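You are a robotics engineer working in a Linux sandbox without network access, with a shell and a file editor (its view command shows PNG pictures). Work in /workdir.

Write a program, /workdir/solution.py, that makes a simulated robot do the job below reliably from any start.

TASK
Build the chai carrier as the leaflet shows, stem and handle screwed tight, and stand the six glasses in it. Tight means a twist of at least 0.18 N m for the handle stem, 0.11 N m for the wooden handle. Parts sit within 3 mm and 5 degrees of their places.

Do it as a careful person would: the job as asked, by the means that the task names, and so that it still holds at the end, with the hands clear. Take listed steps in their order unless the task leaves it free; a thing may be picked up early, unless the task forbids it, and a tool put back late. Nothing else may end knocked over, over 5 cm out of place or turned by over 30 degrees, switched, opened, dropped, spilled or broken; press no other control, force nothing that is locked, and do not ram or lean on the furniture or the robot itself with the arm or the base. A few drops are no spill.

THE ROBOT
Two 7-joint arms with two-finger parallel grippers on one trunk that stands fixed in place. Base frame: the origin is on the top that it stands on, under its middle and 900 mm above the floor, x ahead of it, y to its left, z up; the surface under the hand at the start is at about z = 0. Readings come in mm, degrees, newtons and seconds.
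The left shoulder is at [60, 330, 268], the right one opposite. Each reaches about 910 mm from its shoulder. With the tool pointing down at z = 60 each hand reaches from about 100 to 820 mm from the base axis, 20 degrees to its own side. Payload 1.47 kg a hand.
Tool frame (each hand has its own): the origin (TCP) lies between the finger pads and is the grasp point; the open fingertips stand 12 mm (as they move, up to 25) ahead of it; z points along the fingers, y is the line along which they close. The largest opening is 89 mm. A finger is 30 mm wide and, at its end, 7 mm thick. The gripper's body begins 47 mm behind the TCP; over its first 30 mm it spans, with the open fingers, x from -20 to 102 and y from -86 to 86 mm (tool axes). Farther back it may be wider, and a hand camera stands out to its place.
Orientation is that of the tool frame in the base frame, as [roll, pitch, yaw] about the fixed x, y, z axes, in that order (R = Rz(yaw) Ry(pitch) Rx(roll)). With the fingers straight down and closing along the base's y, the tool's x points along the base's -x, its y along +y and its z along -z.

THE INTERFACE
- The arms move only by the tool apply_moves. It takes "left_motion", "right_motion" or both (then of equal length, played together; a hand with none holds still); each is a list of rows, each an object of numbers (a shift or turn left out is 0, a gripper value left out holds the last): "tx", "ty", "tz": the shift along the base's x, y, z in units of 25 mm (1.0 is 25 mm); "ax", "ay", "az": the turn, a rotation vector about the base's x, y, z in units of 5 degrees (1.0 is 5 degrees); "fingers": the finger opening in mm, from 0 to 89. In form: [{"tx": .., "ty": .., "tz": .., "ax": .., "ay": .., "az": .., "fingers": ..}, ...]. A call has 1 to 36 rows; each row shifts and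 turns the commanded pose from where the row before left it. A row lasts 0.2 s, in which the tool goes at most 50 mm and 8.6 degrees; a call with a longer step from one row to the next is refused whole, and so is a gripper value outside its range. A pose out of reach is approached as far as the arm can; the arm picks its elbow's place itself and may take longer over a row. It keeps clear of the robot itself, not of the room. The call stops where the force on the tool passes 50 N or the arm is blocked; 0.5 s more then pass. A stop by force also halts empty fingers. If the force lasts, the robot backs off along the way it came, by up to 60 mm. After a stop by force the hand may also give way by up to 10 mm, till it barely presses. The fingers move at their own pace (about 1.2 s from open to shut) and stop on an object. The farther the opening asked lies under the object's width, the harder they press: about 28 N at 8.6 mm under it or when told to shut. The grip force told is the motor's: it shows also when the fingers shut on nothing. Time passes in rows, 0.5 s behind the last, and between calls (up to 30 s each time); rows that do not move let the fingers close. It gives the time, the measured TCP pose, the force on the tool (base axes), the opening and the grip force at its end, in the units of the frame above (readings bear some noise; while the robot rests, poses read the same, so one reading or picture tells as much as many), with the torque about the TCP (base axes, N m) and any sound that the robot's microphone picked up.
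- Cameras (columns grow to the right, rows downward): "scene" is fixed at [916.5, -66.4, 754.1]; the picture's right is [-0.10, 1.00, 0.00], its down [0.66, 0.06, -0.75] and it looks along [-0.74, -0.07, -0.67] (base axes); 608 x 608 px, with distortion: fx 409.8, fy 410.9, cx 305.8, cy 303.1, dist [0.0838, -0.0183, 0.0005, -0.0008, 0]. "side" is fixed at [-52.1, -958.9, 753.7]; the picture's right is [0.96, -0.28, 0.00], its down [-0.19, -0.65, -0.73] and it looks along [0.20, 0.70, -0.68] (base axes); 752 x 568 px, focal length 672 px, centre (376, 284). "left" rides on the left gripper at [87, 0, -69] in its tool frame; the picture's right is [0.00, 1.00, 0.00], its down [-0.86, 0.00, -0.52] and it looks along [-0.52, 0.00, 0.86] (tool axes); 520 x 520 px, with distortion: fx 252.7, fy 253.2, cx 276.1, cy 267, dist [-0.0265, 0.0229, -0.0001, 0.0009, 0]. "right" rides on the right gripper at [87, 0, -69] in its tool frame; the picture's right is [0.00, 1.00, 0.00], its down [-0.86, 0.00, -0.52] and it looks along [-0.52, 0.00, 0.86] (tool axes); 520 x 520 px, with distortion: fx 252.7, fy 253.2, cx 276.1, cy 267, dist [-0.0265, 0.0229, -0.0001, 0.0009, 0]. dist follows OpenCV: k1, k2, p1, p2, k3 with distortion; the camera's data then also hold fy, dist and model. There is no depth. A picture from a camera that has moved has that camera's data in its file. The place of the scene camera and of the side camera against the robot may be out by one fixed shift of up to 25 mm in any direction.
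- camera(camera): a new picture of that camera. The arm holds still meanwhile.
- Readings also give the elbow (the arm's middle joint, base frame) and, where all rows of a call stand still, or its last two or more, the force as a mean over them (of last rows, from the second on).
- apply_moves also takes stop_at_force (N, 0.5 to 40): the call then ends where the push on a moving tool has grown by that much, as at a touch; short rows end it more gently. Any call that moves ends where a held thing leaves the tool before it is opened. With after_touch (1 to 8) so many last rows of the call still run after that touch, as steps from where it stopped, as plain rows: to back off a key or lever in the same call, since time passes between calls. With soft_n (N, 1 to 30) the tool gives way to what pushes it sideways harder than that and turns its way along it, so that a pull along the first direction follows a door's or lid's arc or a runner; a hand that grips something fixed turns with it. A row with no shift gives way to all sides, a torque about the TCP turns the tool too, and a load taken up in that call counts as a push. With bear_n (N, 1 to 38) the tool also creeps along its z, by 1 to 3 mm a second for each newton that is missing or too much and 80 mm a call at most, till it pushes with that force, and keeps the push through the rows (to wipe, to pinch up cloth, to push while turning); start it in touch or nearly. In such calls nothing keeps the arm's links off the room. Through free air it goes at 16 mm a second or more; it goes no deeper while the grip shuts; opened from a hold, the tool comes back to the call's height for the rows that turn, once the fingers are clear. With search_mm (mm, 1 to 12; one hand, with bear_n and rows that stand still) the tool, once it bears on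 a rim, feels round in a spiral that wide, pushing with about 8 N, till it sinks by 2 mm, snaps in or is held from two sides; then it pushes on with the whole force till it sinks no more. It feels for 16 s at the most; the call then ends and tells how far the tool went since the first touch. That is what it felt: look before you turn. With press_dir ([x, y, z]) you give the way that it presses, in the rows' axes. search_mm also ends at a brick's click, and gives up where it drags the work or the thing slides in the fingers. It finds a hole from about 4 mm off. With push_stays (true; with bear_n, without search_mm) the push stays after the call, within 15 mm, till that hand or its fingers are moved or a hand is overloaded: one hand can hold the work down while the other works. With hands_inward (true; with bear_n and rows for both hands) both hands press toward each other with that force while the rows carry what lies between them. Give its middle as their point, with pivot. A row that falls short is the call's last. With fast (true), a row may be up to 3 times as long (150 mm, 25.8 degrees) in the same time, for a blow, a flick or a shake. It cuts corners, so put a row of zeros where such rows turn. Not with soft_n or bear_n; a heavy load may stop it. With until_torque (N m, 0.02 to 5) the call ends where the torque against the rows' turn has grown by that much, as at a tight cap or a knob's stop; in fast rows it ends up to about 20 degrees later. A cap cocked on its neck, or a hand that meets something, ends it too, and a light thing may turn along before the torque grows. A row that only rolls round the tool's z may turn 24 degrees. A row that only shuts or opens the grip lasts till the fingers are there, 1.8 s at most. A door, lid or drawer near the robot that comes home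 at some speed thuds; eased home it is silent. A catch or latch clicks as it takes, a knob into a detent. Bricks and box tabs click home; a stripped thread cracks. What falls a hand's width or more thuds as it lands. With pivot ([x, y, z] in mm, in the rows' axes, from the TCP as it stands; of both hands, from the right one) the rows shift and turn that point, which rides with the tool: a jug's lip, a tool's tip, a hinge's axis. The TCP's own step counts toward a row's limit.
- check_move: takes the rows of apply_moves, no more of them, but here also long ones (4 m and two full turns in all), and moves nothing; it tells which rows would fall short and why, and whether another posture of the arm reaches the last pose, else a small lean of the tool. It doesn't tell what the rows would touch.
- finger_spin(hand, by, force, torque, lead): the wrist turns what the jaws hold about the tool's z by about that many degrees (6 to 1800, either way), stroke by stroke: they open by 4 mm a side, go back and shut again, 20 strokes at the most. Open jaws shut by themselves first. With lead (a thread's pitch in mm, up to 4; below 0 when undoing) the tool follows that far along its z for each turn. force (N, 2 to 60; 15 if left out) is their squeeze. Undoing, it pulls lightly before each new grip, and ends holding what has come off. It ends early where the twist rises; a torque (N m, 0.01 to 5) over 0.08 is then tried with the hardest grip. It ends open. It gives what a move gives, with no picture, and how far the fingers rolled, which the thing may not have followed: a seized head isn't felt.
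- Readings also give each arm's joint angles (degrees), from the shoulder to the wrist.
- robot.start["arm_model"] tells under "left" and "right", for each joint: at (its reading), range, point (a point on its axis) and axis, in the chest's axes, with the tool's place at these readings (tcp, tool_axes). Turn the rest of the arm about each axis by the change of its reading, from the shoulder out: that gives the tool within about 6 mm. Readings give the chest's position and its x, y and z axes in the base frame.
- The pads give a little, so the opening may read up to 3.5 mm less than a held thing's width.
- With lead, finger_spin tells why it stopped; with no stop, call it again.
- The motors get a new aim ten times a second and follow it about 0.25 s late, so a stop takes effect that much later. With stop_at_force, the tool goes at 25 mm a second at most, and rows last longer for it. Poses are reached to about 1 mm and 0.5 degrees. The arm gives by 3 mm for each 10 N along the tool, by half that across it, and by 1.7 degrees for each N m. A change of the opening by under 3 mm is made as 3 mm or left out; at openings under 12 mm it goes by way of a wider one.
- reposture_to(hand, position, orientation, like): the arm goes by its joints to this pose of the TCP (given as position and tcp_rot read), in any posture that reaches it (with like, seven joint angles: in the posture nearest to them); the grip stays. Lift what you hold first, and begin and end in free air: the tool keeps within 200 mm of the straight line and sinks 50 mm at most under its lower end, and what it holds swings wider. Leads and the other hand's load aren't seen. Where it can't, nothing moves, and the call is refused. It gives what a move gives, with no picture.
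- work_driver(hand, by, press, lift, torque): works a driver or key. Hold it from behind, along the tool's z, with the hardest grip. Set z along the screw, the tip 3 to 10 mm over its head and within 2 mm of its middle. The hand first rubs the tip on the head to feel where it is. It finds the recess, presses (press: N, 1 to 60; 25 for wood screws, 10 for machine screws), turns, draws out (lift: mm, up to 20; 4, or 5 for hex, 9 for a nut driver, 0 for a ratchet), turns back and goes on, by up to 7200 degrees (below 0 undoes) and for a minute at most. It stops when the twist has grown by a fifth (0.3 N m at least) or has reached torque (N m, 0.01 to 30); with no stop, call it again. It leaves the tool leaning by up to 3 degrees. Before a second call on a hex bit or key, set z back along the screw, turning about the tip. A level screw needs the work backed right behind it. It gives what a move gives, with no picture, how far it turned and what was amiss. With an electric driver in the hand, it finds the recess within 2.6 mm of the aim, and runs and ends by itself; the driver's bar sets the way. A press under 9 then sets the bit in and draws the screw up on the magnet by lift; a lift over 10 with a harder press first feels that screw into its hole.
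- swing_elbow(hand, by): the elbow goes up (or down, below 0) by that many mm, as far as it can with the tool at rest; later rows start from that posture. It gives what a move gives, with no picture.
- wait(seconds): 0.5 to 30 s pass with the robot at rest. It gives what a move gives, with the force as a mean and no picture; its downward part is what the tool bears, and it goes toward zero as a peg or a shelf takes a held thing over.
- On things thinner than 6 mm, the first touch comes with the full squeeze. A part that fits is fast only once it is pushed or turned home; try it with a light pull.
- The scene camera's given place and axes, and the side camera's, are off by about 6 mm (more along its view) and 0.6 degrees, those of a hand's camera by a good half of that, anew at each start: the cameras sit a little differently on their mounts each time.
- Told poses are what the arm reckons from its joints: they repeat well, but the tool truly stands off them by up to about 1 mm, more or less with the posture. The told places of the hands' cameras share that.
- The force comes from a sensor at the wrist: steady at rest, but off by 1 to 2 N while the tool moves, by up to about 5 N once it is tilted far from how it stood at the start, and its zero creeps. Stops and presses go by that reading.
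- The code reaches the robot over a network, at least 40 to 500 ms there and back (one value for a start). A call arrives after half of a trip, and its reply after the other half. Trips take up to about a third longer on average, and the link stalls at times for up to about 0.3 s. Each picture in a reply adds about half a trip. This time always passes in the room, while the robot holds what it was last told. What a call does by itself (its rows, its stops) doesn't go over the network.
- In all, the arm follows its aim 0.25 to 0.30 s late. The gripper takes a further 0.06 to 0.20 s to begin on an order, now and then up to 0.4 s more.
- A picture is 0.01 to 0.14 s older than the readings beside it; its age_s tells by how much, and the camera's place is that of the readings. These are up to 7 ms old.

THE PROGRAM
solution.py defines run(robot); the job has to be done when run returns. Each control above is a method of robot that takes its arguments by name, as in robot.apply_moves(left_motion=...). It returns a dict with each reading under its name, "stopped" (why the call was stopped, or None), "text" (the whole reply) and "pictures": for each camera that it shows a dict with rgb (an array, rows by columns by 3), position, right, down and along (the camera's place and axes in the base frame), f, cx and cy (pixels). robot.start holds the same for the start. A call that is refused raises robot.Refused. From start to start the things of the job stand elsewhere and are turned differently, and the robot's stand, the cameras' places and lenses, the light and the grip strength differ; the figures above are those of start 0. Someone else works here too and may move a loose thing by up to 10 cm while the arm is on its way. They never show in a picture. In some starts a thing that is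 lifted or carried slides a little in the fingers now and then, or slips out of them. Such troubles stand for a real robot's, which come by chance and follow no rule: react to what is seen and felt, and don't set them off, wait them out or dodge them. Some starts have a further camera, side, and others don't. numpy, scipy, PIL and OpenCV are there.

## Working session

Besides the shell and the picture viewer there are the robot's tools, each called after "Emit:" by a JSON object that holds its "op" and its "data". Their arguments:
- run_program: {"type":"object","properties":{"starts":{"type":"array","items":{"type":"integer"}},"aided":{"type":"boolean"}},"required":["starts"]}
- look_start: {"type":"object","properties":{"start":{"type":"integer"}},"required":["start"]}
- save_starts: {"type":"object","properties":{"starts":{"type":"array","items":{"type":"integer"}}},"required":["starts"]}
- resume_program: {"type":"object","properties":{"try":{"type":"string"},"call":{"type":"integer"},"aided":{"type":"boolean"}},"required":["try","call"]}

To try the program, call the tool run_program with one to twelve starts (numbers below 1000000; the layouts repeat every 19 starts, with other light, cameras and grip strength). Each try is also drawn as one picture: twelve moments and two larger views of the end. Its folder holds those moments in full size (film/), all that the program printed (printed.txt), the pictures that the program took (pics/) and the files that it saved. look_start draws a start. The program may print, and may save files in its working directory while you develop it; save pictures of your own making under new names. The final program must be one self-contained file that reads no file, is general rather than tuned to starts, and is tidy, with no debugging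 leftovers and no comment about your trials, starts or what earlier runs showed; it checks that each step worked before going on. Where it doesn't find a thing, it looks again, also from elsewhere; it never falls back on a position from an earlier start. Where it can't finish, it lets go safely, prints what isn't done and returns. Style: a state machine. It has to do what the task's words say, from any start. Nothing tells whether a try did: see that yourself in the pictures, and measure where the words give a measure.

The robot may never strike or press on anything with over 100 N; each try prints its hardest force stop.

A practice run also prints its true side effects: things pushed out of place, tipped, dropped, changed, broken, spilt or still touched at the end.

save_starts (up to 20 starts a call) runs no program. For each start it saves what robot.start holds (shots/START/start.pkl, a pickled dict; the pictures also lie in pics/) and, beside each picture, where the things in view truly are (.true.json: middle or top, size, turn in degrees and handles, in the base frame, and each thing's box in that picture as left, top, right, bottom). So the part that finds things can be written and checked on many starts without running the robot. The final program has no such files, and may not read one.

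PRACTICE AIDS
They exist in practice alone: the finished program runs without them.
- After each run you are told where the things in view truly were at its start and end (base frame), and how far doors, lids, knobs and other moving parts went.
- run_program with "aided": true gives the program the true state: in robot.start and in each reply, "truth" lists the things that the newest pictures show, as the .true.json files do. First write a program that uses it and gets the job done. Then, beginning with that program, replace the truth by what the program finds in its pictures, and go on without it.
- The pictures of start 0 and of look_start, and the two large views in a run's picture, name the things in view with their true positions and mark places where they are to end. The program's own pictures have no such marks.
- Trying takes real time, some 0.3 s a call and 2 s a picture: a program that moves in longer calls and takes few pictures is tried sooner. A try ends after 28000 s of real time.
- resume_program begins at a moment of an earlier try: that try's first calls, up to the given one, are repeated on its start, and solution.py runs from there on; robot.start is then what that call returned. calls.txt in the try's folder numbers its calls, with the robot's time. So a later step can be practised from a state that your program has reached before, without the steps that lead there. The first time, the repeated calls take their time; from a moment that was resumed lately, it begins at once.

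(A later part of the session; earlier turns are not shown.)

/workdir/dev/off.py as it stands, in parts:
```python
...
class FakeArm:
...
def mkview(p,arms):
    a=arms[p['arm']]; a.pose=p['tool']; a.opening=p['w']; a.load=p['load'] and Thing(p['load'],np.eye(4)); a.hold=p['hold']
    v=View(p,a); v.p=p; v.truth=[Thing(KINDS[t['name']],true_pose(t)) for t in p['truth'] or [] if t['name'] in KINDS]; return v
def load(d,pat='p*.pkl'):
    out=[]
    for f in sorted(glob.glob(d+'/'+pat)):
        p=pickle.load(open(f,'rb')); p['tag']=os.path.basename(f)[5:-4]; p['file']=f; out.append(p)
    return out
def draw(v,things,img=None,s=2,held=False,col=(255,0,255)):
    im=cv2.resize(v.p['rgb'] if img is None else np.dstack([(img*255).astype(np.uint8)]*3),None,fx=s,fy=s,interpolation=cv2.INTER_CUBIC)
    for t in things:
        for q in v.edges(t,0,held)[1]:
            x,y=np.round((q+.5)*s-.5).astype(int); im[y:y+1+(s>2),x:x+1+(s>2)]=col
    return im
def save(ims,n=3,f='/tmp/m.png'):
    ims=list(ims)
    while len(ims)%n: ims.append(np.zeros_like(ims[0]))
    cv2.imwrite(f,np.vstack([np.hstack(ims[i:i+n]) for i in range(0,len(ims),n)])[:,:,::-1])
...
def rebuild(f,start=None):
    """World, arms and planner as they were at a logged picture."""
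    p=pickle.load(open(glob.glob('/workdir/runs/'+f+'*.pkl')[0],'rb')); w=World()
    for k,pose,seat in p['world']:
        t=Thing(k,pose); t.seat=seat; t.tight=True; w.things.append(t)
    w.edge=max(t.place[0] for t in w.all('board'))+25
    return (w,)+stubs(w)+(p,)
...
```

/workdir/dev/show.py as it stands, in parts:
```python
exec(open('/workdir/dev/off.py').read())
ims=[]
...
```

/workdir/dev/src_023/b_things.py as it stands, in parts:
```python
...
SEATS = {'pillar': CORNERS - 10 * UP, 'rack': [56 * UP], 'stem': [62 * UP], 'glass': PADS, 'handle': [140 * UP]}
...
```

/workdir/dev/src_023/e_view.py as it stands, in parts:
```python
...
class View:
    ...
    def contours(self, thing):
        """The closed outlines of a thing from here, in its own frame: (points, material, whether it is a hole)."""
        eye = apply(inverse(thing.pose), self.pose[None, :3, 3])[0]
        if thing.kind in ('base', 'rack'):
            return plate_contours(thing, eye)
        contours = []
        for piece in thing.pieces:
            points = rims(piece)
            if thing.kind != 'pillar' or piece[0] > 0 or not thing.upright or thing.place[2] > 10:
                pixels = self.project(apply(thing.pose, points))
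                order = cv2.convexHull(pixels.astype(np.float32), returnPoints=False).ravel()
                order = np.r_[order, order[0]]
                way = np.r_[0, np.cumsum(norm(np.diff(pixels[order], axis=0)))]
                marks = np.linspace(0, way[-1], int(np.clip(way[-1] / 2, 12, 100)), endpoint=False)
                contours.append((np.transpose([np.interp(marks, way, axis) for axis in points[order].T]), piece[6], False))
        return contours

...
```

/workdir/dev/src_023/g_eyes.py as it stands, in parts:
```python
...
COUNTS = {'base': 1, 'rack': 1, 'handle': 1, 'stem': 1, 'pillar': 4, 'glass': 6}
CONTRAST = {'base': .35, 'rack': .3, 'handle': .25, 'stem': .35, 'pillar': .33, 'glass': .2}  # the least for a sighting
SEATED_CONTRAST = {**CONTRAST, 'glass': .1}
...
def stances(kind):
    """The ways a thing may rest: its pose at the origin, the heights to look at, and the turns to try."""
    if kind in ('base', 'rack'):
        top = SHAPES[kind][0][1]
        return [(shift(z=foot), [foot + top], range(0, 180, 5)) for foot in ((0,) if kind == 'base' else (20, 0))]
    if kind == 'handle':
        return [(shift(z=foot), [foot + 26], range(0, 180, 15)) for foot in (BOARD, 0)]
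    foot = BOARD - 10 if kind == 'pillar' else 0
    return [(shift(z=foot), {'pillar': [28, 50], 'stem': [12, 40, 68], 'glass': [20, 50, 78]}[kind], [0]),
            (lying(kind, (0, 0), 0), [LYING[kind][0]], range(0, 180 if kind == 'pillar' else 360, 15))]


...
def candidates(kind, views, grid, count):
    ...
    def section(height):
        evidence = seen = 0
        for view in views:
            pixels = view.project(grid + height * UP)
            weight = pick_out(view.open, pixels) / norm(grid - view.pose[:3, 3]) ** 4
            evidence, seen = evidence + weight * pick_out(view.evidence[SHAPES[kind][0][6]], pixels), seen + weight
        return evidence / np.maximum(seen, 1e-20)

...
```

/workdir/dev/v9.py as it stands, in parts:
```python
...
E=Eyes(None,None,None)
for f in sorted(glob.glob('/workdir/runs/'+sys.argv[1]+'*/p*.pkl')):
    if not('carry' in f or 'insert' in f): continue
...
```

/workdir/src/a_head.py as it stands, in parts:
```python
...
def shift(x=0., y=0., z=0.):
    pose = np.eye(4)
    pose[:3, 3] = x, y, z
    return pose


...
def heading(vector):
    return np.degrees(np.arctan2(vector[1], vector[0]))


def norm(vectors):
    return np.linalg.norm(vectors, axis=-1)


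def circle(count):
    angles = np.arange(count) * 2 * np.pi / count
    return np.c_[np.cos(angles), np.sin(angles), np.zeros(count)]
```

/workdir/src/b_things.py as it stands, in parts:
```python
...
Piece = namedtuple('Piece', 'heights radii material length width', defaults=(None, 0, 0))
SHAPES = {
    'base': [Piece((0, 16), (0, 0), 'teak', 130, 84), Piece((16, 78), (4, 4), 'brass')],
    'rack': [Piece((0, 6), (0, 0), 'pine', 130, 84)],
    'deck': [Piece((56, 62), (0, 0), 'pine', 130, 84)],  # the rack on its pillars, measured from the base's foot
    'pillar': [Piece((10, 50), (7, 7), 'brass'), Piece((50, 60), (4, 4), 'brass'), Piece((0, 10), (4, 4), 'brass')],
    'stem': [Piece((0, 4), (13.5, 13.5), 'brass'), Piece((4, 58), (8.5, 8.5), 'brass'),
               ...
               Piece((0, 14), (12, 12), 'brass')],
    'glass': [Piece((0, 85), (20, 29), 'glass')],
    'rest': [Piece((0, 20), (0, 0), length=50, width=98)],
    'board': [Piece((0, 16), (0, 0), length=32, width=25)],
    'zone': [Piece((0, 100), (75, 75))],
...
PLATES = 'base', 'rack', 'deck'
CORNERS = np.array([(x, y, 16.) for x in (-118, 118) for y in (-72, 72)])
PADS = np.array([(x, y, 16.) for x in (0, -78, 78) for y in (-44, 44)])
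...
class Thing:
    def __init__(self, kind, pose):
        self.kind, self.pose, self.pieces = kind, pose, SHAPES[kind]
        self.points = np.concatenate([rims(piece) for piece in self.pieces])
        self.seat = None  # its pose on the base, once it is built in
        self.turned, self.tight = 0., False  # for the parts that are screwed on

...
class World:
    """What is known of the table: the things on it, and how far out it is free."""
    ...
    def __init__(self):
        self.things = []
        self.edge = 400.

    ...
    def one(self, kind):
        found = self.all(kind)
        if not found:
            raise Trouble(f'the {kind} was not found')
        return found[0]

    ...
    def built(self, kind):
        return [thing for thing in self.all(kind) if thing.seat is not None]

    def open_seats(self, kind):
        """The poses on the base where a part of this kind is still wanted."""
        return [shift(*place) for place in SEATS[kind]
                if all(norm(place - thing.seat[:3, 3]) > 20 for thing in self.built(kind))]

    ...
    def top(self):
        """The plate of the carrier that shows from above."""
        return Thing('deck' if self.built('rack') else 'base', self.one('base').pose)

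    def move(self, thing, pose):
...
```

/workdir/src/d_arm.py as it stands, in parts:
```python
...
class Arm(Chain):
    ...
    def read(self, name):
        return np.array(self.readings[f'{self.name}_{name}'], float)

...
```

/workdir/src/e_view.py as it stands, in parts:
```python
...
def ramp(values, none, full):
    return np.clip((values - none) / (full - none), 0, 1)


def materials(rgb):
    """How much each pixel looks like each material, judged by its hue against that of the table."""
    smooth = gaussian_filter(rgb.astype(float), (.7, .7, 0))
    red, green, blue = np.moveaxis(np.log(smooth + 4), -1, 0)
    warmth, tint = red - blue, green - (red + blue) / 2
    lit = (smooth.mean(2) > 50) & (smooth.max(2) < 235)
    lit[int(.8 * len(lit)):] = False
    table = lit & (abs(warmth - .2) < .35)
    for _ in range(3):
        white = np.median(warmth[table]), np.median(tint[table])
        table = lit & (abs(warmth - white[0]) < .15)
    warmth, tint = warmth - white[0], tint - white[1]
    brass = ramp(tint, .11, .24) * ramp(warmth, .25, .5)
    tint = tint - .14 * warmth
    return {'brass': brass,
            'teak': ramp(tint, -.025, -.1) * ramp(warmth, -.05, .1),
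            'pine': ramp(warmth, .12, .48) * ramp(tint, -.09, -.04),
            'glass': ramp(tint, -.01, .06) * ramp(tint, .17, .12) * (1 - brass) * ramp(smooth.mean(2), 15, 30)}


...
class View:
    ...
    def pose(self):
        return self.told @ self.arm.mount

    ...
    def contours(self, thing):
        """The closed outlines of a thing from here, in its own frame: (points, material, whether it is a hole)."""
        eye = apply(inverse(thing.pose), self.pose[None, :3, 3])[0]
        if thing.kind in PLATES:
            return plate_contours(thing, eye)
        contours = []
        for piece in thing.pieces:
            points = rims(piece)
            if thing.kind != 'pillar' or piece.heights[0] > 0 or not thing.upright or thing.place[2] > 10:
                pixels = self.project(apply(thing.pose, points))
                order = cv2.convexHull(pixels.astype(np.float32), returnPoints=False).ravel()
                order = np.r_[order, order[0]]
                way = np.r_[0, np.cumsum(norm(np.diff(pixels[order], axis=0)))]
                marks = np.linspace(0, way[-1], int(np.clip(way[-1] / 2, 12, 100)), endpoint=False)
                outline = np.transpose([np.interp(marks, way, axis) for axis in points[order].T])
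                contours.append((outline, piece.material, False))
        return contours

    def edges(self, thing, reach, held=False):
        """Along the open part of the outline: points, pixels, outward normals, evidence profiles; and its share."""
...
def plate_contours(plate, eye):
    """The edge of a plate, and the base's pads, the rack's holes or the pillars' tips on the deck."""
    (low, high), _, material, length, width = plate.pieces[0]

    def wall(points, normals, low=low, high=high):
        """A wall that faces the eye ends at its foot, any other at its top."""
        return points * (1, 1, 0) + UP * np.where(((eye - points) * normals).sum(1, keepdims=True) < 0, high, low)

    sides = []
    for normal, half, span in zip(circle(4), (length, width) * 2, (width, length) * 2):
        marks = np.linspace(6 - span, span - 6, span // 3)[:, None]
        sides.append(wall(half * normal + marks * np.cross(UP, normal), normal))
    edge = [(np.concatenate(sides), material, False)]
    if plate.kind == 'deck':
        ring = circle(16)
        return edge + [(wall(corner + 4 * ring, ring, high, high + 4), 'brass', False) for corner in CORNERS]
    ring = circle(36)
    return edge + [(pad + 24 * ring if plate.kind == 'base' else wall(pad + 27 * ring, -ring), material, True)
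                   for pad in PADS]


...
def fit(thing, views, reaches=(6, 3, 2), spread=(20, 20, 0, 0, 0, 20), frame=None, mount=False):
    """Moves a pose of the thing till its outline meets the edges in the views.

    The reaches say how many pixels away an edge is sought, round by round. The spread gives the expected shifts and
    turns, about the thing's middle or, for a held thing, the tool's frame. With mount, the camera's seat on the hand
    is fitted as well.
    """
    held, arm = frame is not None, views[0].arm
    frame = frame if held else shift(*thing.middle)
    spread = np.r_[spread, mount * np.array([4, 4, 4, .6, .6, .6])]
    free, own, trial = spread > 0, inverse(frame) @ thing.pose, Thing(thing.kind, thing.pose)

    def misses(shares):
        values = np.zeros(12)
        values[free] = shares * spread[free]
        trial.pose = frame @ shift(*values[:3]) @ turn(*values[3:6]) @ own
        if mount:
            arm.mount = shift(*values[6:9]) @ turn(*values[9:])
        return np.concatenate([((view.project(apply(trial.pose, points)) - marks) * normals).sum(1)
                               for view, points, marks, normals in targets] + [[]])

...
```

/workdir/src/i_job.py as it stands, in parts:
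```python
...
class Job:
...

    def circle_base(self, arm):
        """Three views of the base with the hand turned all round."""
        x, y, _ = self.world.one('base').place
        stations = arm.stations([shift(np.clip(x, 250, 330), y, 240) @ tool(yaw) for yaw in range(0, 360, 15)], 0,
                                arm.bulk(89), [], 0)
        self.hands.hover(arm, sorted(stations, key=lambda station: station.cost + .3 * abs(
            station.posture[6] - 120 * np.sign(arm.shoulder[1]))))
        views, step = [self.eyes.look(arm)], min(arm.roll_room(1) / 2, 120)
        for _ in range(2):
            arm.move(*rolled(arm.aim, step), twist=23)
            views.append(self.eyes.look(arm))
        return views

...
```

View /tmp/m.png

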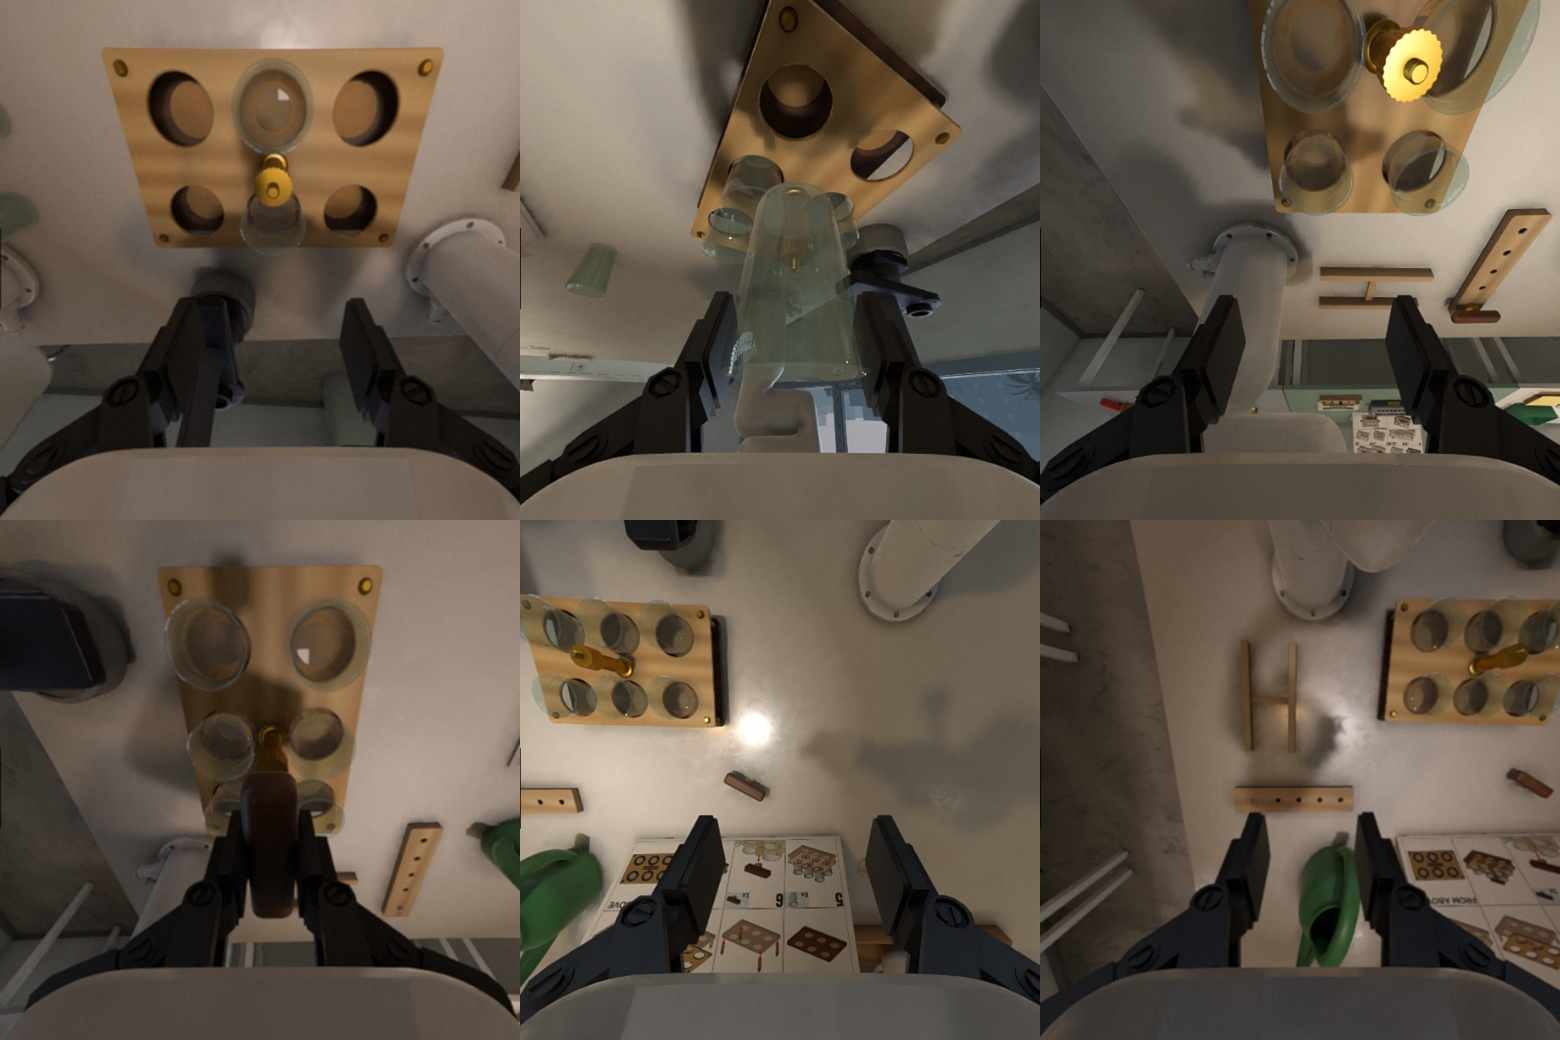

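```bash
cd /workdir; export OMP_NUM_THREADS=1 OPENBLAS_NUM_THREADS=1; python - <<'E'
import re
p='src/b_things.py'; s=open(p).read()
s=s.replace("""    'glass': [Piece((0, 85), (20, 29), 'glass')],
""","""    'glass': [Piece((0, 85), (20, 29), 'glass')],
    'brim': [Piece((48, 85), (25, 29), 'veil')],  # what shows of a glass above the rack
""")
open(p,'w').write(s)
p='src/e_view.py'; s=open(p).read()
s=s.replace("""            'glass': ramp(tint, -.01, .06)""","""            'veil': 8 * (green - red) * (1 - brass),
            'glass': ramp(tint, -.01, .06)""")
open(p,'w').write(s)
p='src/g_eyes.py'; s=open(p).read()
s=s.replace("SHAPES[kind][0][6]","SHAPES[kind][0].material")
s=s.replace("""    if kind in ('base', 'rack'):
        top = SHAPES[kind][0][1]
        return [(shift(z=foot), [foot + top], range(0, 180, 5)) for foot in ((0,) if kind == 'base' else (20, 0))]""",
"""    if kind in PLATES:
        top = SHAPES[kind][0].heights[1]
        return [(shift(z=foot), [foot + top], range(0, 180, 5)) for foot in ((20, 0) if kind == 'rack' else (0,))]""")
s=s.replace("thing.kind in ('base', 'rack')","thing.kind in PLATES").replace("kind in ('base', 'rack')","kind in PLATES")
s=s.replace("'base': .35, 'rack': .3,","'base': .35, 'rack': .3, 'deck': .3,")
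open(p,'w').write(s)
E
cat > dev/v11.py <<'E'
# deck following and seated glasses on saved pictures
exec(open('/workdir/dev/off.py').read())
arms={n:FakeArm(n) for n in('left','right')}
R=[];D=[]
for f in sorted(glob.glob('/workdir/runs/'+sys.argv[1]+'*/p*.pkl')):
    p=pickle.load(open(f,'rb')); a=arms[p['arm']]; a.mount=p['mount']
    if not any(k=='rack' and s is not None for k,_,s in p['world']) or 'grasp' in f: continue
    v=mkview(p,arms); base=[q for k,q,s in p['world'] if k=='base'][0]
    tb=[t for t in v.truth if t.kind=='base']
    deck=Thing('deck',base); sg=fit(deck,[v],(7,4,2,2))
    if sg.seen<.1: continue
    if tb and norm(tb[0].place-base[:3,3])>10: continue
    d=(sg.pose-base)[:2,3]; dy=heading(sg.pose[:,0])-heading(base[:,0])
    D.append((f[14:],p['load'],sg.score,sg.seen,d,dy,tb and (tb[0].place-sg.pose[:3,3])[:2]))
    for pad in PADS:
        th=Thing('brim',sg.pose@shift(*pad)); 
        if v.edges(th,0)[4]<.5: continue
        there=any(t.kind=='glass' and norm(t.place-th.place)<6 for t in v.truth)
        g=fit(th,[v],(2,2),(1.5,1.5,0,0,0,0))
        R.append((there,g.score,f[14:],pad))
for d in D:
    if d[2]<.5 or norm(d[4])>1.2 or abs(d[5])>.5: print(d[0],d[1],'%.2f %.2f'%d[2:4],d[4],'%.2f'%d[5],d[6])
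print(len(D))
for k in(True,False):
    s=np.array([r[1] for r in R if r[0]==k]); print(k,len(s),np.percentile(s,[0,1,5,25,50,75,95,99,100]).round(2).tolist())
for r in sorted([r for r in R if r[0]],key=lambda r:r[1])[:8]+sorted([r for r in R if not r[0]],key=lambda r:-r[1])[:8]: print(r[0],'%.2f'%r[1],r[2],r[3])
E
time python dev/v11.py 023
```

```text
023_start1/p030_carry.pkl stem 0.26 0.55 [ 2.7 -0.1] -0.14 [-3.2  1.8]
023_start1/p034_carry.pkl glass 0.73 0.94 [-1.9 -5.1] -6.07 [-0.4  1.8]
023_start1/p040_carry.pkl glass 0.79 0.57 [0.1 1.7] -0.09 [-0.6  0.3]
023_start1/p052_carry.pkl handle 0.39 0.41 [ 0.6 -1.7] -0.17 [0.1 1.8]
023_start1/p054_carry.pkl handle 0.50 0.79 [ 0.9 -2.6] -0.15 [-0.3  2.7]
023_start1/p055_carry.pkl handle 0.38 0.42 [ 0.1 -2.2] -0.39 [0.6 2.3]
023_start1/p056_carry.pkl handle 0.38 0.42 [ 0.2 -1.9] -0.35 [0.4 2. ]
023_start1/p061_sweep.pkl None 0.70 0.73 [ 0.  -2.1] 0.08 [0.2 2.1]
023_start1/p062_sweep.pkl None 0.67 1.00 [ 0.4 -2.6] 0.03 [-0.1  2.7]
023_start1/p064_carry.pkl handle 0.52 0.80 [ 0.8 -1.7] 0.14 [-0.7  2.4]
023_start1/p065_carry.pkl handle 0.37 0.43 [-0.4 -1.2] -0.03 [0.5 1.9]
023_start1/p066_carry.pkl handle 0.36 0.45 [-0.5 -1.4] -0.22 [0.6 2. ]
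023_start1/p067_sweep.pkl None 0.62 0.47 [-0.4  1.6] -0.26 [ 0.5 -0.9]
023_start1/p071_sweep.pkl None 0.71 0.73 [ 0.7 -2.2] 0.12 [-0.3  2.2]
023_start1/p072_sweep.pkl None 0.65 1.00 [ 0.2 -2.4] 0.02 [0.1 2.5]
023_start1/p074_carry.pkl handle 0.50 0.79 [ 0.1 -1.6] -0.09 [0.2 2.3]
023_start1/p075_carry.pkl handle 0.36 0.45 [-0.2 -1.2] 0.04 [0.4 1.8]
023_start1/p076_carry.pkl handle 0.34 0.45 [ 0.2 -1. ] -0.02 [0.1 1.7]
023_start1/p077_sweep.pkl None 0.63 0.48 [-0.4  1.2] -0.17 [ 0.6 -0.5]
023_start1/p081_sweep.pkl None 0.71 0.73 [ 0.3 -1.8] 0.05 [-0.  2.]
023_start1/p082_sweep.pkl None 0.65 1.00 [ 0.5 -2.7] -0.01 [-0.3  2.8]
023_start1/p084_sweep.pkl None 0.62 0.48 [0.  1.6] -0.21 [ 0.1 -0.8]
023_start1/p088_sweep.pkl None 0.70 0.73 [ 0.5 -2.1] 0.11 [-0.   2.1]
023_start1/p089_sweep.pkl None 0.66 1.00 [ 0.6 -2.4] 0.05 [-0.1  2.5]
023_start1/p091_carry.pkl handle 0.50 0.79 [ 0.4 -1.9] 0.12 [-0.2  2.7]
023_start10/p031_carry.pkl stem 0.75 0.88 [-1.7 -1.8] 0.60 [1.  0.9]
023_start11/p028_sweep.pkl None 0.65 0.56 [ 0.6 -1.5] -0.07 [0.2 0.1]
023_start11/p030_sweep.pkl None 0.69 0.53 [-0.9  1.2] 0.11 [ 1.  -0.7]
023_start11/p031_sweep.pkl None 0.70 1.00 [-1.   1.1] -0.02 [ 1.1 -0.6]
023_start11/p032_sweep.pkl None 0.72 1.00 [-0.8  1.1] -0.13 [ 0.9 -0.7]
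023_start11/p036_sweep.pkl None 0.68 0.54 [-1.1  1.6] 0.13 [ 1.3 -1. ]
023_start11/p037_sweep.pkl None 0.70 1.00 [-1.2  0.6] -0.00 [ 1.4 -0. ]
023_start11/p038_sweep.pkl None 0.72 1.00 [-0.7  1.1] -0.14 [ 0.9 -0.5]
023_start11/p042_sweep.pkl None 0.68 0.53 [-0.9  1.5] 0.15 [ 1.1 -1. ]
023_start11/p043_sweep.pkl None 0.70 1.00 [-0.8  1.1] 0.04 [ 1.  -0.7]
023_start11/p044_sweep.pkl None 0.74 1.00 [-0.7  1. ] -0.12 [ 0.9 -0.5]
023_start11/p048_sweep.pkl None 0.66 0.53 [-0.7  1.5] 0.00 [ 0.8 -1. ]
023_start11/p049_sweep.pkl None 0.72 1.00 [-1.1  0.9] -0.04 [ 1.2 -0.4]
023_start11/p050_sweep.pkl None 0.73 1.00 [-0.8  1.3] -0.13 [ 0.8 -0.8]
023_start3/p036_carry.pkl glass 0.67 0.76 [2.  2.7] -3.14 [1.3 0.9]
023_start3/p039_carry.pkl glass 0.73 0.82 [-1.2 -0.4] 0.04 [2.7 1.2]
023_start3/p042_carry.pkl glass 0.58 0.47 [0.7 1.3] 0.10 [ 1.6 -0.4]
023_start3/p043_confirm.pkl None 0.65 0.80 [-0.8 -0.5] -0.66 [1.7 0.5]
023_start3/p050_sweep.pkl None 0.68 0.56 [1.8 1.9] 0.24 [ 0.2 -1.2]
023_start3/p051_sweep.pkl None 0.58 1.00 [1.5 2.1] 0.28 [ 0.5 -1.4]
023_start3/p052_sweep.pkl None 0.70 1.00 [1.9 1. ] 0.17 [ 0.1 -0.3]
023_start3/p054_sweep.pkl None 0.75 0.57 [-1.6 -1.8] -0.18 [1.9 1.2]
023_start3/p055_sweep.pkl None 0.59 1.00 [-1.9 -1.6] -0.19 [2.2 1. ]
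023_start3/p058_carry.pkl glass 0.17 0.14 [-3.7  0.6] -2.40 [ 4.6 -0.8]
023_start3/p060_sweep.pkl None 0.57 1.00 [0.4 1.6] 0.22 [ 0.5 -1.7]
023_start3/p063_sweep.pkl None 0.78 0.56 [-1.7 -1.9] -0.09 [2.1 1. ]
023_start3/p064_sweep.pkl None 0.61 1.00 [-1.8 -2.1] -0.06 [2.3 1.2]
023_start3/p066_sweep.pkl None 0.68 0.56 [1. 1.] 0.21 [ 0.  -1.4]
023_start3/p067_sweep.pkl None 0.57 1.00 [0.7 1.2] 0.19 [ 0.4 -1.7]
023_start3/p070_sweep.pkl None 0.77 0.57 [-1.8 -2.4] -0.16 [2.2 1.4]
023_start3/p071_sweep.pkl None 0.61 1.00 [-1.9 -2.3] -0.07 [2.3 1.3]
023_start3/p079_sweep.pkl None 0.78 0.56 [-1.2 -1.5] -0.02 [1.8 0.5]
023_start3/p080_sweep.pkl None 0.62 1.00 [-1.6 -2.1] -0.14 [2.1 1.2]
023_start4/p028_carry.pkl stem 0.48 0.42 [-0.8  0.3] -0.47 [ 1.6 -1.2]
023_start4/p030_carry.pkl stem 0.38 0.47 [-0.7 -2. ] -0.36 [1.6 1.1]
023_start4/p047_carry.pkl glass 0.72 0.73 [ 2.6 -1. ] 0.17 [-1.2  0. ]
023_start4/p051_confirm.pkl None 0.62 0.52 [0.2 1.7] -0.29 [-0.4 -1.2]
023_start4/p053_carry.pkl handle 0.50 0.44 [-1.8 -0.8] -0.06 [ 1.3 -0.2]
023_start4/p055_carry.pkl handle 0.65 0.72 [-1.8 -0.5] 0.02 [ 1.3 -0.6]
023_start4/p056_carry.pkl handle 0.51 0.43 [-1.7 -0.4] 0.06 [ 1.2 -0.7]
023_start4/p057_sweep.pkl None 0.74 0.38 [1.5 0.3] 0.40 [-2.  -1.3]
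023_start4/p058_sweep.pkl None 0.50 0.90 [ 0.3 -0.4] 0.22 [-0.8 -0.7]
023_start4/p060_sweep.pkl None 0.65 0.25 [-1.7 -0.5] -0.49 [1.  0.1]
023_start4/p061_sweep.pkl None 0.60 0.77 [-2.7 -1.6] -0.11 [2.  1.2]
023_start4/p062_sweep.pkl None 0.59 1.00 [-2.2 -0.1] -0.07 [ 1.6 -0.2]
023_start4/p064_carry.pkl handle 0.63 0.74 [-1.7  0.2] -0.11 [ 1.1 -0.6]
023_start4/p065_carry.pkl handle 0.51 0.42 [-1.5 -0.2] -0.07 [ 0.9 -0.1]
023_start4/p066_sweep.pkl None 0.74 0.38 [1.2 1.1] 0.23 [-1.8 -1.5]
023_start4/p069_sweep.pkl None 0.65 0.26 [-2.1 -0.3] -0.60 [1.2 0. ]
023_start4/p070_sweep.pkl None 0.62 0.75 [-2.5 -0.6] -0.14 [1.6 0.3]
023_start4/p071_sweep.pkl None 0.61 1.00 [-2.8 -0.3] -0.10 [ 1.8 -0. ]
023_start4/p073_carry.pkl handle 0.64 0.72 [-2.3  0.3] -0.08 [ 1.3 -0.6]
023_start4/p074_carry.pkl handle 0.53 0.43 [-2.  -0.2] -0.23 [ 1.1 -0.1]
023_start4/p075_sweep.pkl None 0.73 0.39 [0.9 1.2] 0.20 [-1.8 -1.6]
023_start4/p078_sweep.pkl None 0.65 0.26 [-2.1 -0.5] -0.42 [1.7 0.3]
023_start4/p079_sweep.pkl None 0.59 0.75 [-1.5  0.3] -0.06 [ 1.1 -0.6]
023_start4/p080_sweep.pkl None 0.60 1.00 [-2.1 -0.3] -0.04 [1.6 0.1]
023_start4/p082_carry.pkl handle 0.63 0.74 [-1.8  0.4] -0.11 [ 1.3 -0.6]
023_start4/p083_carry.pkl handle 0.53 0.42 [-1.5 -0.2] -0.14 [ 1.1 -0. ]
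023_start4/p084_sweep.pkl None 0.74 0.38 [1.3 0.8] 0.19 [-1.8 -1.1]
023_start4/p085_sweep.pkl None 0.49 0.92 [0.6 0.1] 0.07 [-1.1 -0.4]
023_start4/p087_sweep.pkl None 0.66 0.26 [-1.9 -0.6] -0.46 [1.2 0.4]
023_start4/p088_sweep.pkl None 0.57 0.75 [-2.4  0. ] -0.07 [ 1.7 -0.3]
023_start4/p089_sweep.pkl None 0.59 1.00 [-2.4 -0.3] -0.02 [1.7 0. ]
023_start4/p091_carry.pkl handle 0.64 0.73 [-2.   0.4] -0.07 [ 1.3 -0.6]
023_start5/p031_carry.pkl stem 0.53 0.31 [ 0.9 -1. ] 0.13 [-1.4  0.1]
023_start5/p043_carry.pkl glass 0.69 0.68 [1.3 0.5] -0.09 [-2.3 -1.8]
023_start5/p049_carry.pkl glass 0.71 0.68 [-0.8 -2.1] -0.22 [0.2 0.8]
023_start5/p055_carry.pkl handle 0.63 0.63 [2.  2.7] 0.02 [-1.7 -2.6]
023_start5/p056_carry.pkl handle 0.68 0.61 [2.1 2.4] 0.10 [-1.8 -2.3]
023_start5/p058_carry.pkl handle 0.54 0.80 [1.2 1.5] -0.02 [-0.9 -1.4]
023_start5/p059_carry.pkl handle 0.72 0.28 [1.8 2.4] 0.11 [-1.5 -2.3]
023_start5/p060_carry.pkl handle 0.72 0.30 [1.8 2.6] 0.07 [-1.4 -2.5]
023_start5/p065_sweep.pkl None 0.71 0.77 [1.6 1.4] 0.00 [-1.3 -1.3]
023_start5/p066_sweep.pkl None 0.66 1.00 [1.6 1.2] -0.03 [-1.2 -1.1]
023_start5/p068_carry.pkl handle 0.52 0.83 [1.4 1.8] -0.09 [-1.1 -1.7]
023_start5/p069_carry.pkl handle 0.73 0.25 [1.7 2.8] 0.02 [-1.4 -2.7]
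023_start5/p074_sweep.pkl None 0.71 0.77 [1.8 1.6] 0.06 [-1.5 -1.5]
023_start5/p075_sweep.pkl None 0.68 1.00 [1.6 1.4] 0.01 [-1.2 -1.3]
023_start5/p077_carry.pkl handle 0.52 0.81 [1.4 1.8] -0.06 [-1.1 -1.7]
023_start5/p078_carry.pkl handle 0.72 0.23 [1.7 2.4] 0.04 [-1.4 -2.3]
023_start5/p083_sweep.pkl None 0.71 0.78 [1.8 1. ] -0.03 [-1.5 -0.9]
023_start5/p084_sweep.pkl None 0.68 1.00 [1.4 1.5] 0.00 [-1.1 -1.4]
023_start5/p086_carry.pkl handle 0.52 0.81 [1.2 1.6] -0.07 [-0.9 -1.5]
023_start5/p087_carry.pkl handle 0.73 0.24 [1.7 2.6] -0.03 [-1.4 -2.5]
023_start5/p092_sweep.pkl None 0.68 0.78 [1.8 1.5] 0.04 [-1.5 -1.3]
023_start5/p093_sweep.pkl None 0.65 1.00 [1.5 1.2] -0.04 [-1.2 -1.1]
023_start5/p095_carry.pkl handle 0.53 0.81 [1.4 1.4] -0.08 [-1.  -1.3]
023_start6/p034_carry.pkl stem 0.59 0.83 [4.2 4. ] 0.42 [-2.3 -3.9]
023_start6/p036_carry.pkl stem 0.77 0.67 [2.3 0.2] 0.03 [-0.3 -0. ]
023_start6/p060_sweep.pkl None 0.76 0.40 [-2.4  0.3] 0.07 [1.1 0.5]
023_start6/p061_sweep.pkl None 0.55 1.00 [-2.8  0.1] -0.00 [1.5 0.6]
023_start6/p062_sweep.pkl None 0.74 1.00 [-3.   0.2] 0.08 [1.6 0.5]
023_start6/p064_carry.pkl handle 0.64 0.70 [-2.   0.1] 0.35 [1.6 0.4]
023_start7/p035_carry.pkl glass 0.71 0.70 [-0.4 -1.7] -0.09 [0.2 1.9]
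023_start7/p041_carry.pkl glass 0.74 0.64 [1.8 0.3] 0.04 [-1.5  2. ]
023_start7/p051_confirm.pkl None 0.46 0.85 [ 0.1 -0.3] 0.07 [0.4 2.3]
023_start9/p057_sweep.pkl None 0.62 0.94 [0.1 1.3] 0.01 [-1.4 -1.2]
023_start9/p059_sweep.pkl None 0.71 1.00 [-0.2  1.5] -0.10 [-1.1 -1.4]
290
True 726 [0.14, 0.17, 0.24, 0.36, 0.45, 0.55, 0.73, 0.94, 1.01]
False 526 [-0.83, -0.58, -0.33, -0.2, -0.11, -0.03, 0.15, 0.32, 0.53]
True 0.14 023_start1/p054_carry.pkl [-78. -44.  16.]
True 0.16 023_start1/p064_carry.pkl [-78. -44.  16.]
True 0.16 023_start1/p044_confirm.pkl [ 0. 44. 16.]
True 0.16 023_start4/p077_sweep.pkl [  0. -44.  16.]
True 0.16 023_start5/p063_sweep.pkl [ 0. 44. 16.]
True 0.16 023_start5/p072_sweep.pkl [ 0. 44. 16.]
True 0.17 023_start4/p086_sweep.pkl [  0. -44.  16.]
True 0.17 023_start5/p081_sweep.pkl [ 0. 44. 16.]
False 0.53 023_start8/p028_carry.pkl [-78. -44.  16.]
False 0.49 023_start6/p026_confirm.pkl [-78. -44.  16.]
False 0.41 023_start4/p030_carry.pkl [78. 44. 16.]
False 0.38 023_start5/p038_confirm.pkl [ 0. 44. 16.]
False 0.38 023_start5/p031_carry.pkl [ 78. -44.  16.]
False 0.32 023_start4/p030_carry.pkl [  0. -44.  16.]
False 0.31 023_start5/p027_confirm.pkl [78. 44. 16.]
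False 0.29 023_start4/p036_confirm.pkl [ 0. 44. 16.]
real	0m21.637s
user	0m21.106s
sys	0m0.388s
```

```bash
cd /workdir; export OMP_NUM_THREADS=1 OPENBLAS_NUM_THREADS=1; cat > dev/v12.py <<'E'
exec(open('/workdir/dev/off.py').read())
arms={n:FakeArm(n) for n in('left','right')}
ims=[]
for f in sys.argv[1:]:
    p=pickle.load(open(glob.glob('/workdir/runs/'+f+'*.pkl')[0],'rb')); a=arms[p['arm']]; a.mount=p['mount']
    v=mkview(p,arms); p['rgb']=(255*(p['rgb']/255.)**.7).astype(np.uint8)
    base=[q for k,q,s in p['world'] if k=='base'][0]; d=Thing('deck',base)
    ims.append(draw(v,[d],s=3)[0:1000,330:1330][::1,::1]); ims.append(draw(v,[d],img=v.evidence['pine'],s=3)[0:1000,330:1330])
save([cv2.resize(i,None,fx=.8,fy=.8,interpolation=cv2.INTER_AREA) for i in ims],2)
E
python dev/v12.py 023_start5/p055 023_start1/p054
```

```text
(no output)
```

View /tmp/m.png

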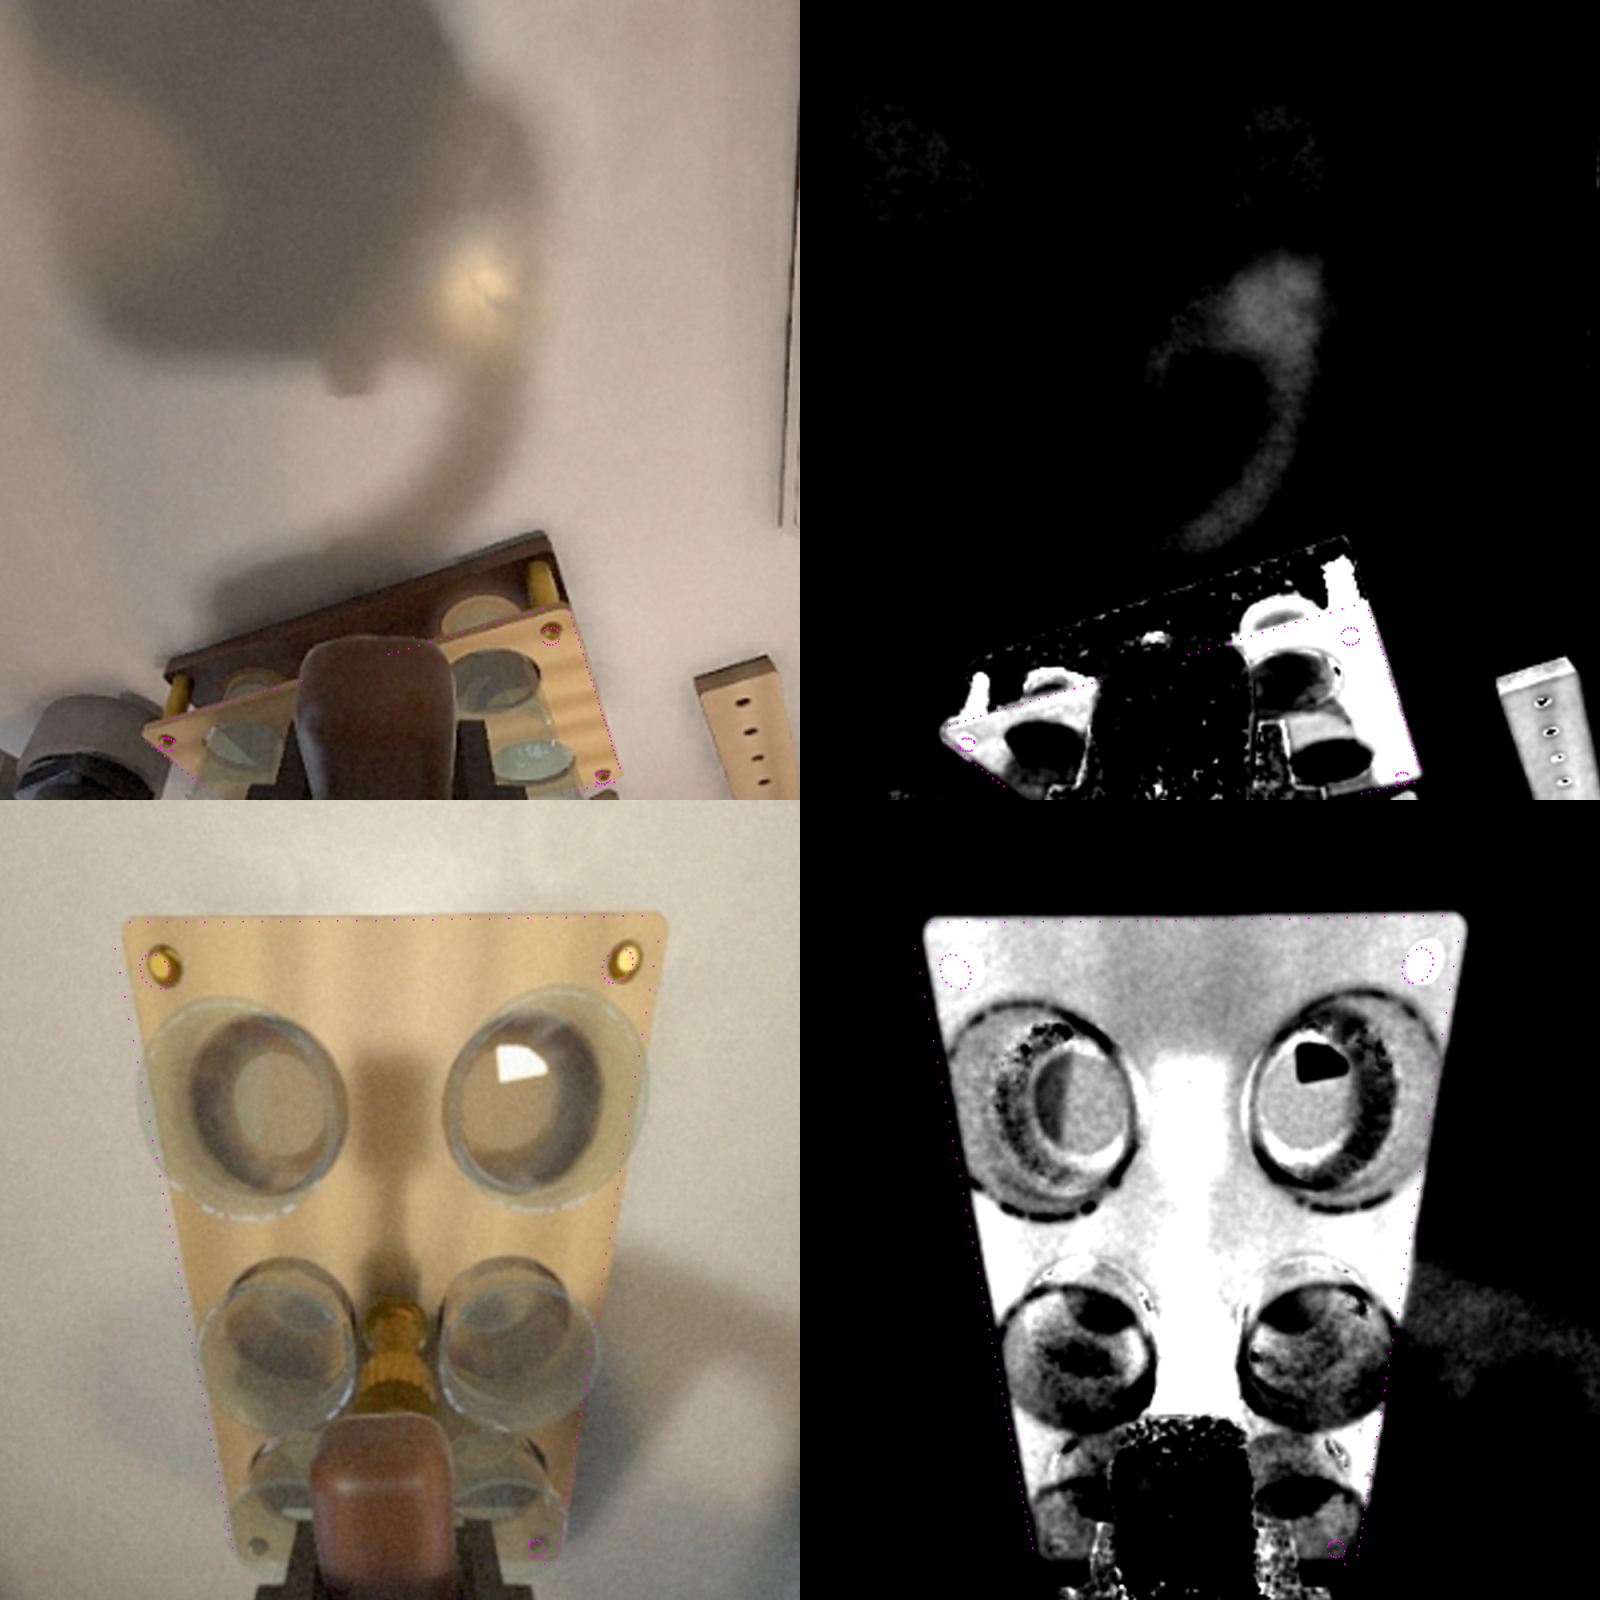

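```bash
cd /workdir; export OMP_NUM_THREADS=1 OPENBLAS_NUM_THREADS=1; python - <<'E'
p='src/b_things.py'; s=open(p).read()
s=s.replace("""    def __init__(self, kind, pose):
        self.kind, self.pose, self.pieces = kind, pose, SHAPES[kind]
""","""    def __init__(self, kind, pose, pads=PADS):
        self.kind, self.pose, self.pieces = kind, pose, SHAPES[kind]
        self.pads = pads  # for a plate: where pads or open holes show on it
""")
s=s.replace("""        return Thing('deck' if self.built('rack') else 'base', self.one('base').pose)
""","""        return Thing('deck' if self.built('rack') else 'base', self.one('base').pose,
                     [seat[:3, 3] for seat in self.open_seats('glass')])
""")
open(p,'w').write(s)
p='src/e_view.py'; s=open(p).read()
s=s.replace("""    edge = [(np.concatenate(sides), material, False)]
    if plate.kind == 'deck':
        ring = circle(16)
        return edge + [(wall(corner + 4 * ring, ring, high, high + 4), 'brass', False) for corner in CORNERS]
    ring = circle(36)
    return edge + [(pad + 24 * ring if plate.kind == 'base' else wall(pad + 27 * ring, -ring), material, True)
                   for pad in PADS]
""","""    contours, ring = [(np.concatenate(sides), material, False)], circle(36)
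    contours += [(pad + 24 * ring if plate.kind == 'base' else wall(pad + 27 * ring, -ring), material, True)
                 for pad in plate.pads]
    if plate.kind == 'deck':
        contours += [(wall(corner + 4 * ring[::2], ring[::2], high, high + 4), 'brass', False) for corner in CORNERS]
    return contours
""")
s=s.replace('''"""The edge of a plate, and the base's pads, the rack's holes or the pillars' tips on the deck."""''','''"""The edge of a plate, its pads or holes, and on the deck the pillars' tips."""''')
s=s.replace("Thing(thing.kind, thing.pose)\n\n    def misses","Thing(thing.kind, thing.pose, thing.pads)\n\n    def misses")
open(p,'w').write(s)
E
cat > dev/v11.py <<'E'
# deck following and seated glasses on saved pictures
exec(open('/workdir/dev/off.py').read())
arms={n:FakeArm(n) for n in('left','right')}
R=[];D=[]
for f in sorted(glob.glob('/workdir/runs/'+sys.argv[1]+'*/p*.pkl')):
    p=pickle.load(open(f,'rb')); a=arms[p['arm']]; a.mount=p['mount']
    if not any(k=='rack' and s is not None for k,_,s in p['world']) or not('carry' in f or 'confirm' in f): continue
    v=mkview(p,arms); w=World()
    for k,pose,seat in p['world']:
        t=Thing(k,pose); t.seat=seat; w.things.append(t)
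    base=w.one('base').pose
    if norm((p['tool']-base)[:2,3])>130: continue
    sg=fit(w.top(),[v],(7,4,2,2)); s2=fit(Thing('deck',base,[]),[v],(7,4,2,2))
    D.append((f[14:],p['load'],sg.score,sg.seen,(sg.pose-s2.pose)[:2,3],len(w.built('glass'))))
    for pad in PADS:
        th=Thing('brim',sg.pose@shift(*pad)); 
        if v.edges(th,0)[4]<.5 or p['load'] or norm((p['tool']-th.pose)[:2,3])>float(sys.argv[2]): continue
        there=any(t.kind=='glass' and norm(t.place-th.place)<6 for t in v.truth)
        g=fit(th,[v],(2,2),(1.5,1.5,0,0,0,0))
        R.append((there,g.score,f[14:],pad))
for d in D:
    if d[2]<.5 or norm(d[4])>1 or d[3]<.4: print(d[0],d[1],'%.2f %.2f'%d[2:4],d[4],d[5])
print(len(D),np.percentile([norm(d[4]) for d in D if d[5]==0],[50,90,100]))
for k in(True,False):
    s=np.array([r[1] for r in R if r[0]==k]); print(k,len(s),np.percentile(s,[0,1,5,25,50,75,95,99,100]).round(2).tolist())
for r in sorted([r for r in R if r[0]],key=lambda r:r[1])[:4]+sorted([r for r in R if not r[0]],key=lambda r:-r[1])[:4]: print(r[0],'%.2f'%r[1],r[2],r[3])
E
time python dev/v11.py 023 100
```

```text
023_start1/p054_carry.pkl handle 0.50 0.79 [0. 0.] 6
023_start1/p091_carry.pkl handle 0.50 0.79 [0. 0.] 6
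023_start3/p042_carry.pkl glass 0.44 0.45 [-0.1 -0.7] 2
023_start3/p073_carry.pkl glass 0.48 0.70 [-0.  0.] 5
023_start3/p082_carry.pkl glass 0.48 0.69 [-0.  0.] 5
023_start7/p041_carry.pkl glass 0.65 0.58 [-1.   0.1] 2
023_start7/p051_confirm.pkl None 0.46 0.85 [0. 0.] 6
135 [0.1 0.3 0.7]
True 98 [0.26, 0.27, 0.37, 0.48, 0.57, 0.67, 0.92, 1.0, 1.01]
False 103 [-0.44, -0.34, -0.28, -0.13, -0.09, -0.03, 0.13, 0.29, 0.38]
True 0.26 023_start4/p051_confirm.pkl [-78. -44.  16.]
True 0.27 023_start4/p048_confirm.pkl [  0. -44.  16.]
True 0.32 023_start6/p056_confirm.pkl [-78. -44.  16.]
True 0.32 023_start6/p052_confirm.pkl [ 78. -44.  16.]
False 0.38 023_start5/p038_confirm.pkl [ 0. 44. 16.]
False 0.29 023_start4/p036_confirm.pkl [ 0. 44. 16.]
False 0.25 023_start8/p036_confirm.pkl [ 0. 44. 16.]
False 0.21 023_start7/p036_confirm.pkl [ 0. 44. 16.]
real	0m12.823s
user	0m12.520s
sys	0m0.262s
```

```bash
cd /workdir; export OMP_NUM_THREADS=1 OPENBLAS_NUM_THREADS=1; cat > dev/v13.py <<'E'
# seat tests with the views of whole surveys
exec(open('/workdir/dev/off.py').read())
arms={n:FakeArm(n) for n in('left','right')}
R={}
for d in sorted(glob.glob('/workdir/runs/'+sys.argv[1]+'*')):
    groups=[[]]
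    for p in load(d):
        if p['tag'] in('sweep',): groups[-1].append(p)
        elif p['tag']!='circle_base' and groups[-1]: groups.append([])
    for g in groups[1:]:
        if not g: continue
        g=g[:6]; vs=[]
        for p in g: arms[p['arm']].mount=p['mount']; vs.append(mkview(p,arms))
        w=World()
        for k,pose,seat in g[-1]['world']:
            t=Thing(k,pose); t.seat=seat; w.things.append(t)
        sg=fit(w.top(),vs,(7,4,2,2)); truth=[t for v in vs for t in v.truth]
        for kind in SEATS:
            if kind=='glass' and not w.built('rack') or kind=='pillar' and w.built('rack'): continue
            for seat in SEATS[kind]:
                th=Thing(kind,sg.pose@shift(*seat)); there=any(t.kind==kind and norm(t.middle-th.middle)<7 for t in truth)
                if kind=='glass': th=Thing('brim',th.pose)
                vv=[v for v in vs if v.edges(th,0)[4]>.5]
                if not vv: print('unseen',d[14:],kind); continue
                f=fit(th,vv,(3,2,2),(2,2,0,0,0,0))
                R.setdefault((kind,there),[]).append(f.score)
for k in sorted(R): print(k,len(R[k]),np.percentile(R[k],[0,5,50,95,100]).round(2).tolist())
E
time python dev/v13.py 023
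```

```text
('glass', False) 12 [-0.37, -0.33, -0.18, -0.15, -0.14]
('glass', True) 102 [0.25, 0.29, 0.41, 0.5, 0.52]
('handle', False) 22 [-0.02, 0.04, 0.05, 0.07, 0.07]
('pillar', False) 5 [0.0, 0.0, 0.0, 0.0, 0.0]
('pillar', True) 7 [0.51, 0.51, 0.55, 0.68, 0.68]
('rack', False) 3 [-0.03, -0.03, 0.0, 0.0, 0.01]
('rack', True) 19 [0.25, 0.26, 0.3, 0.4, 0.44]
('stem', False) 4 [-0.0, 0.0, 0.01, 0.08, 0.09]
('stem', True) 18 [0.58, 0.59, 0.66, 0.68, 0.7]
real	0m12.178s
user	0m11.946s
sys	0m0.224s
```

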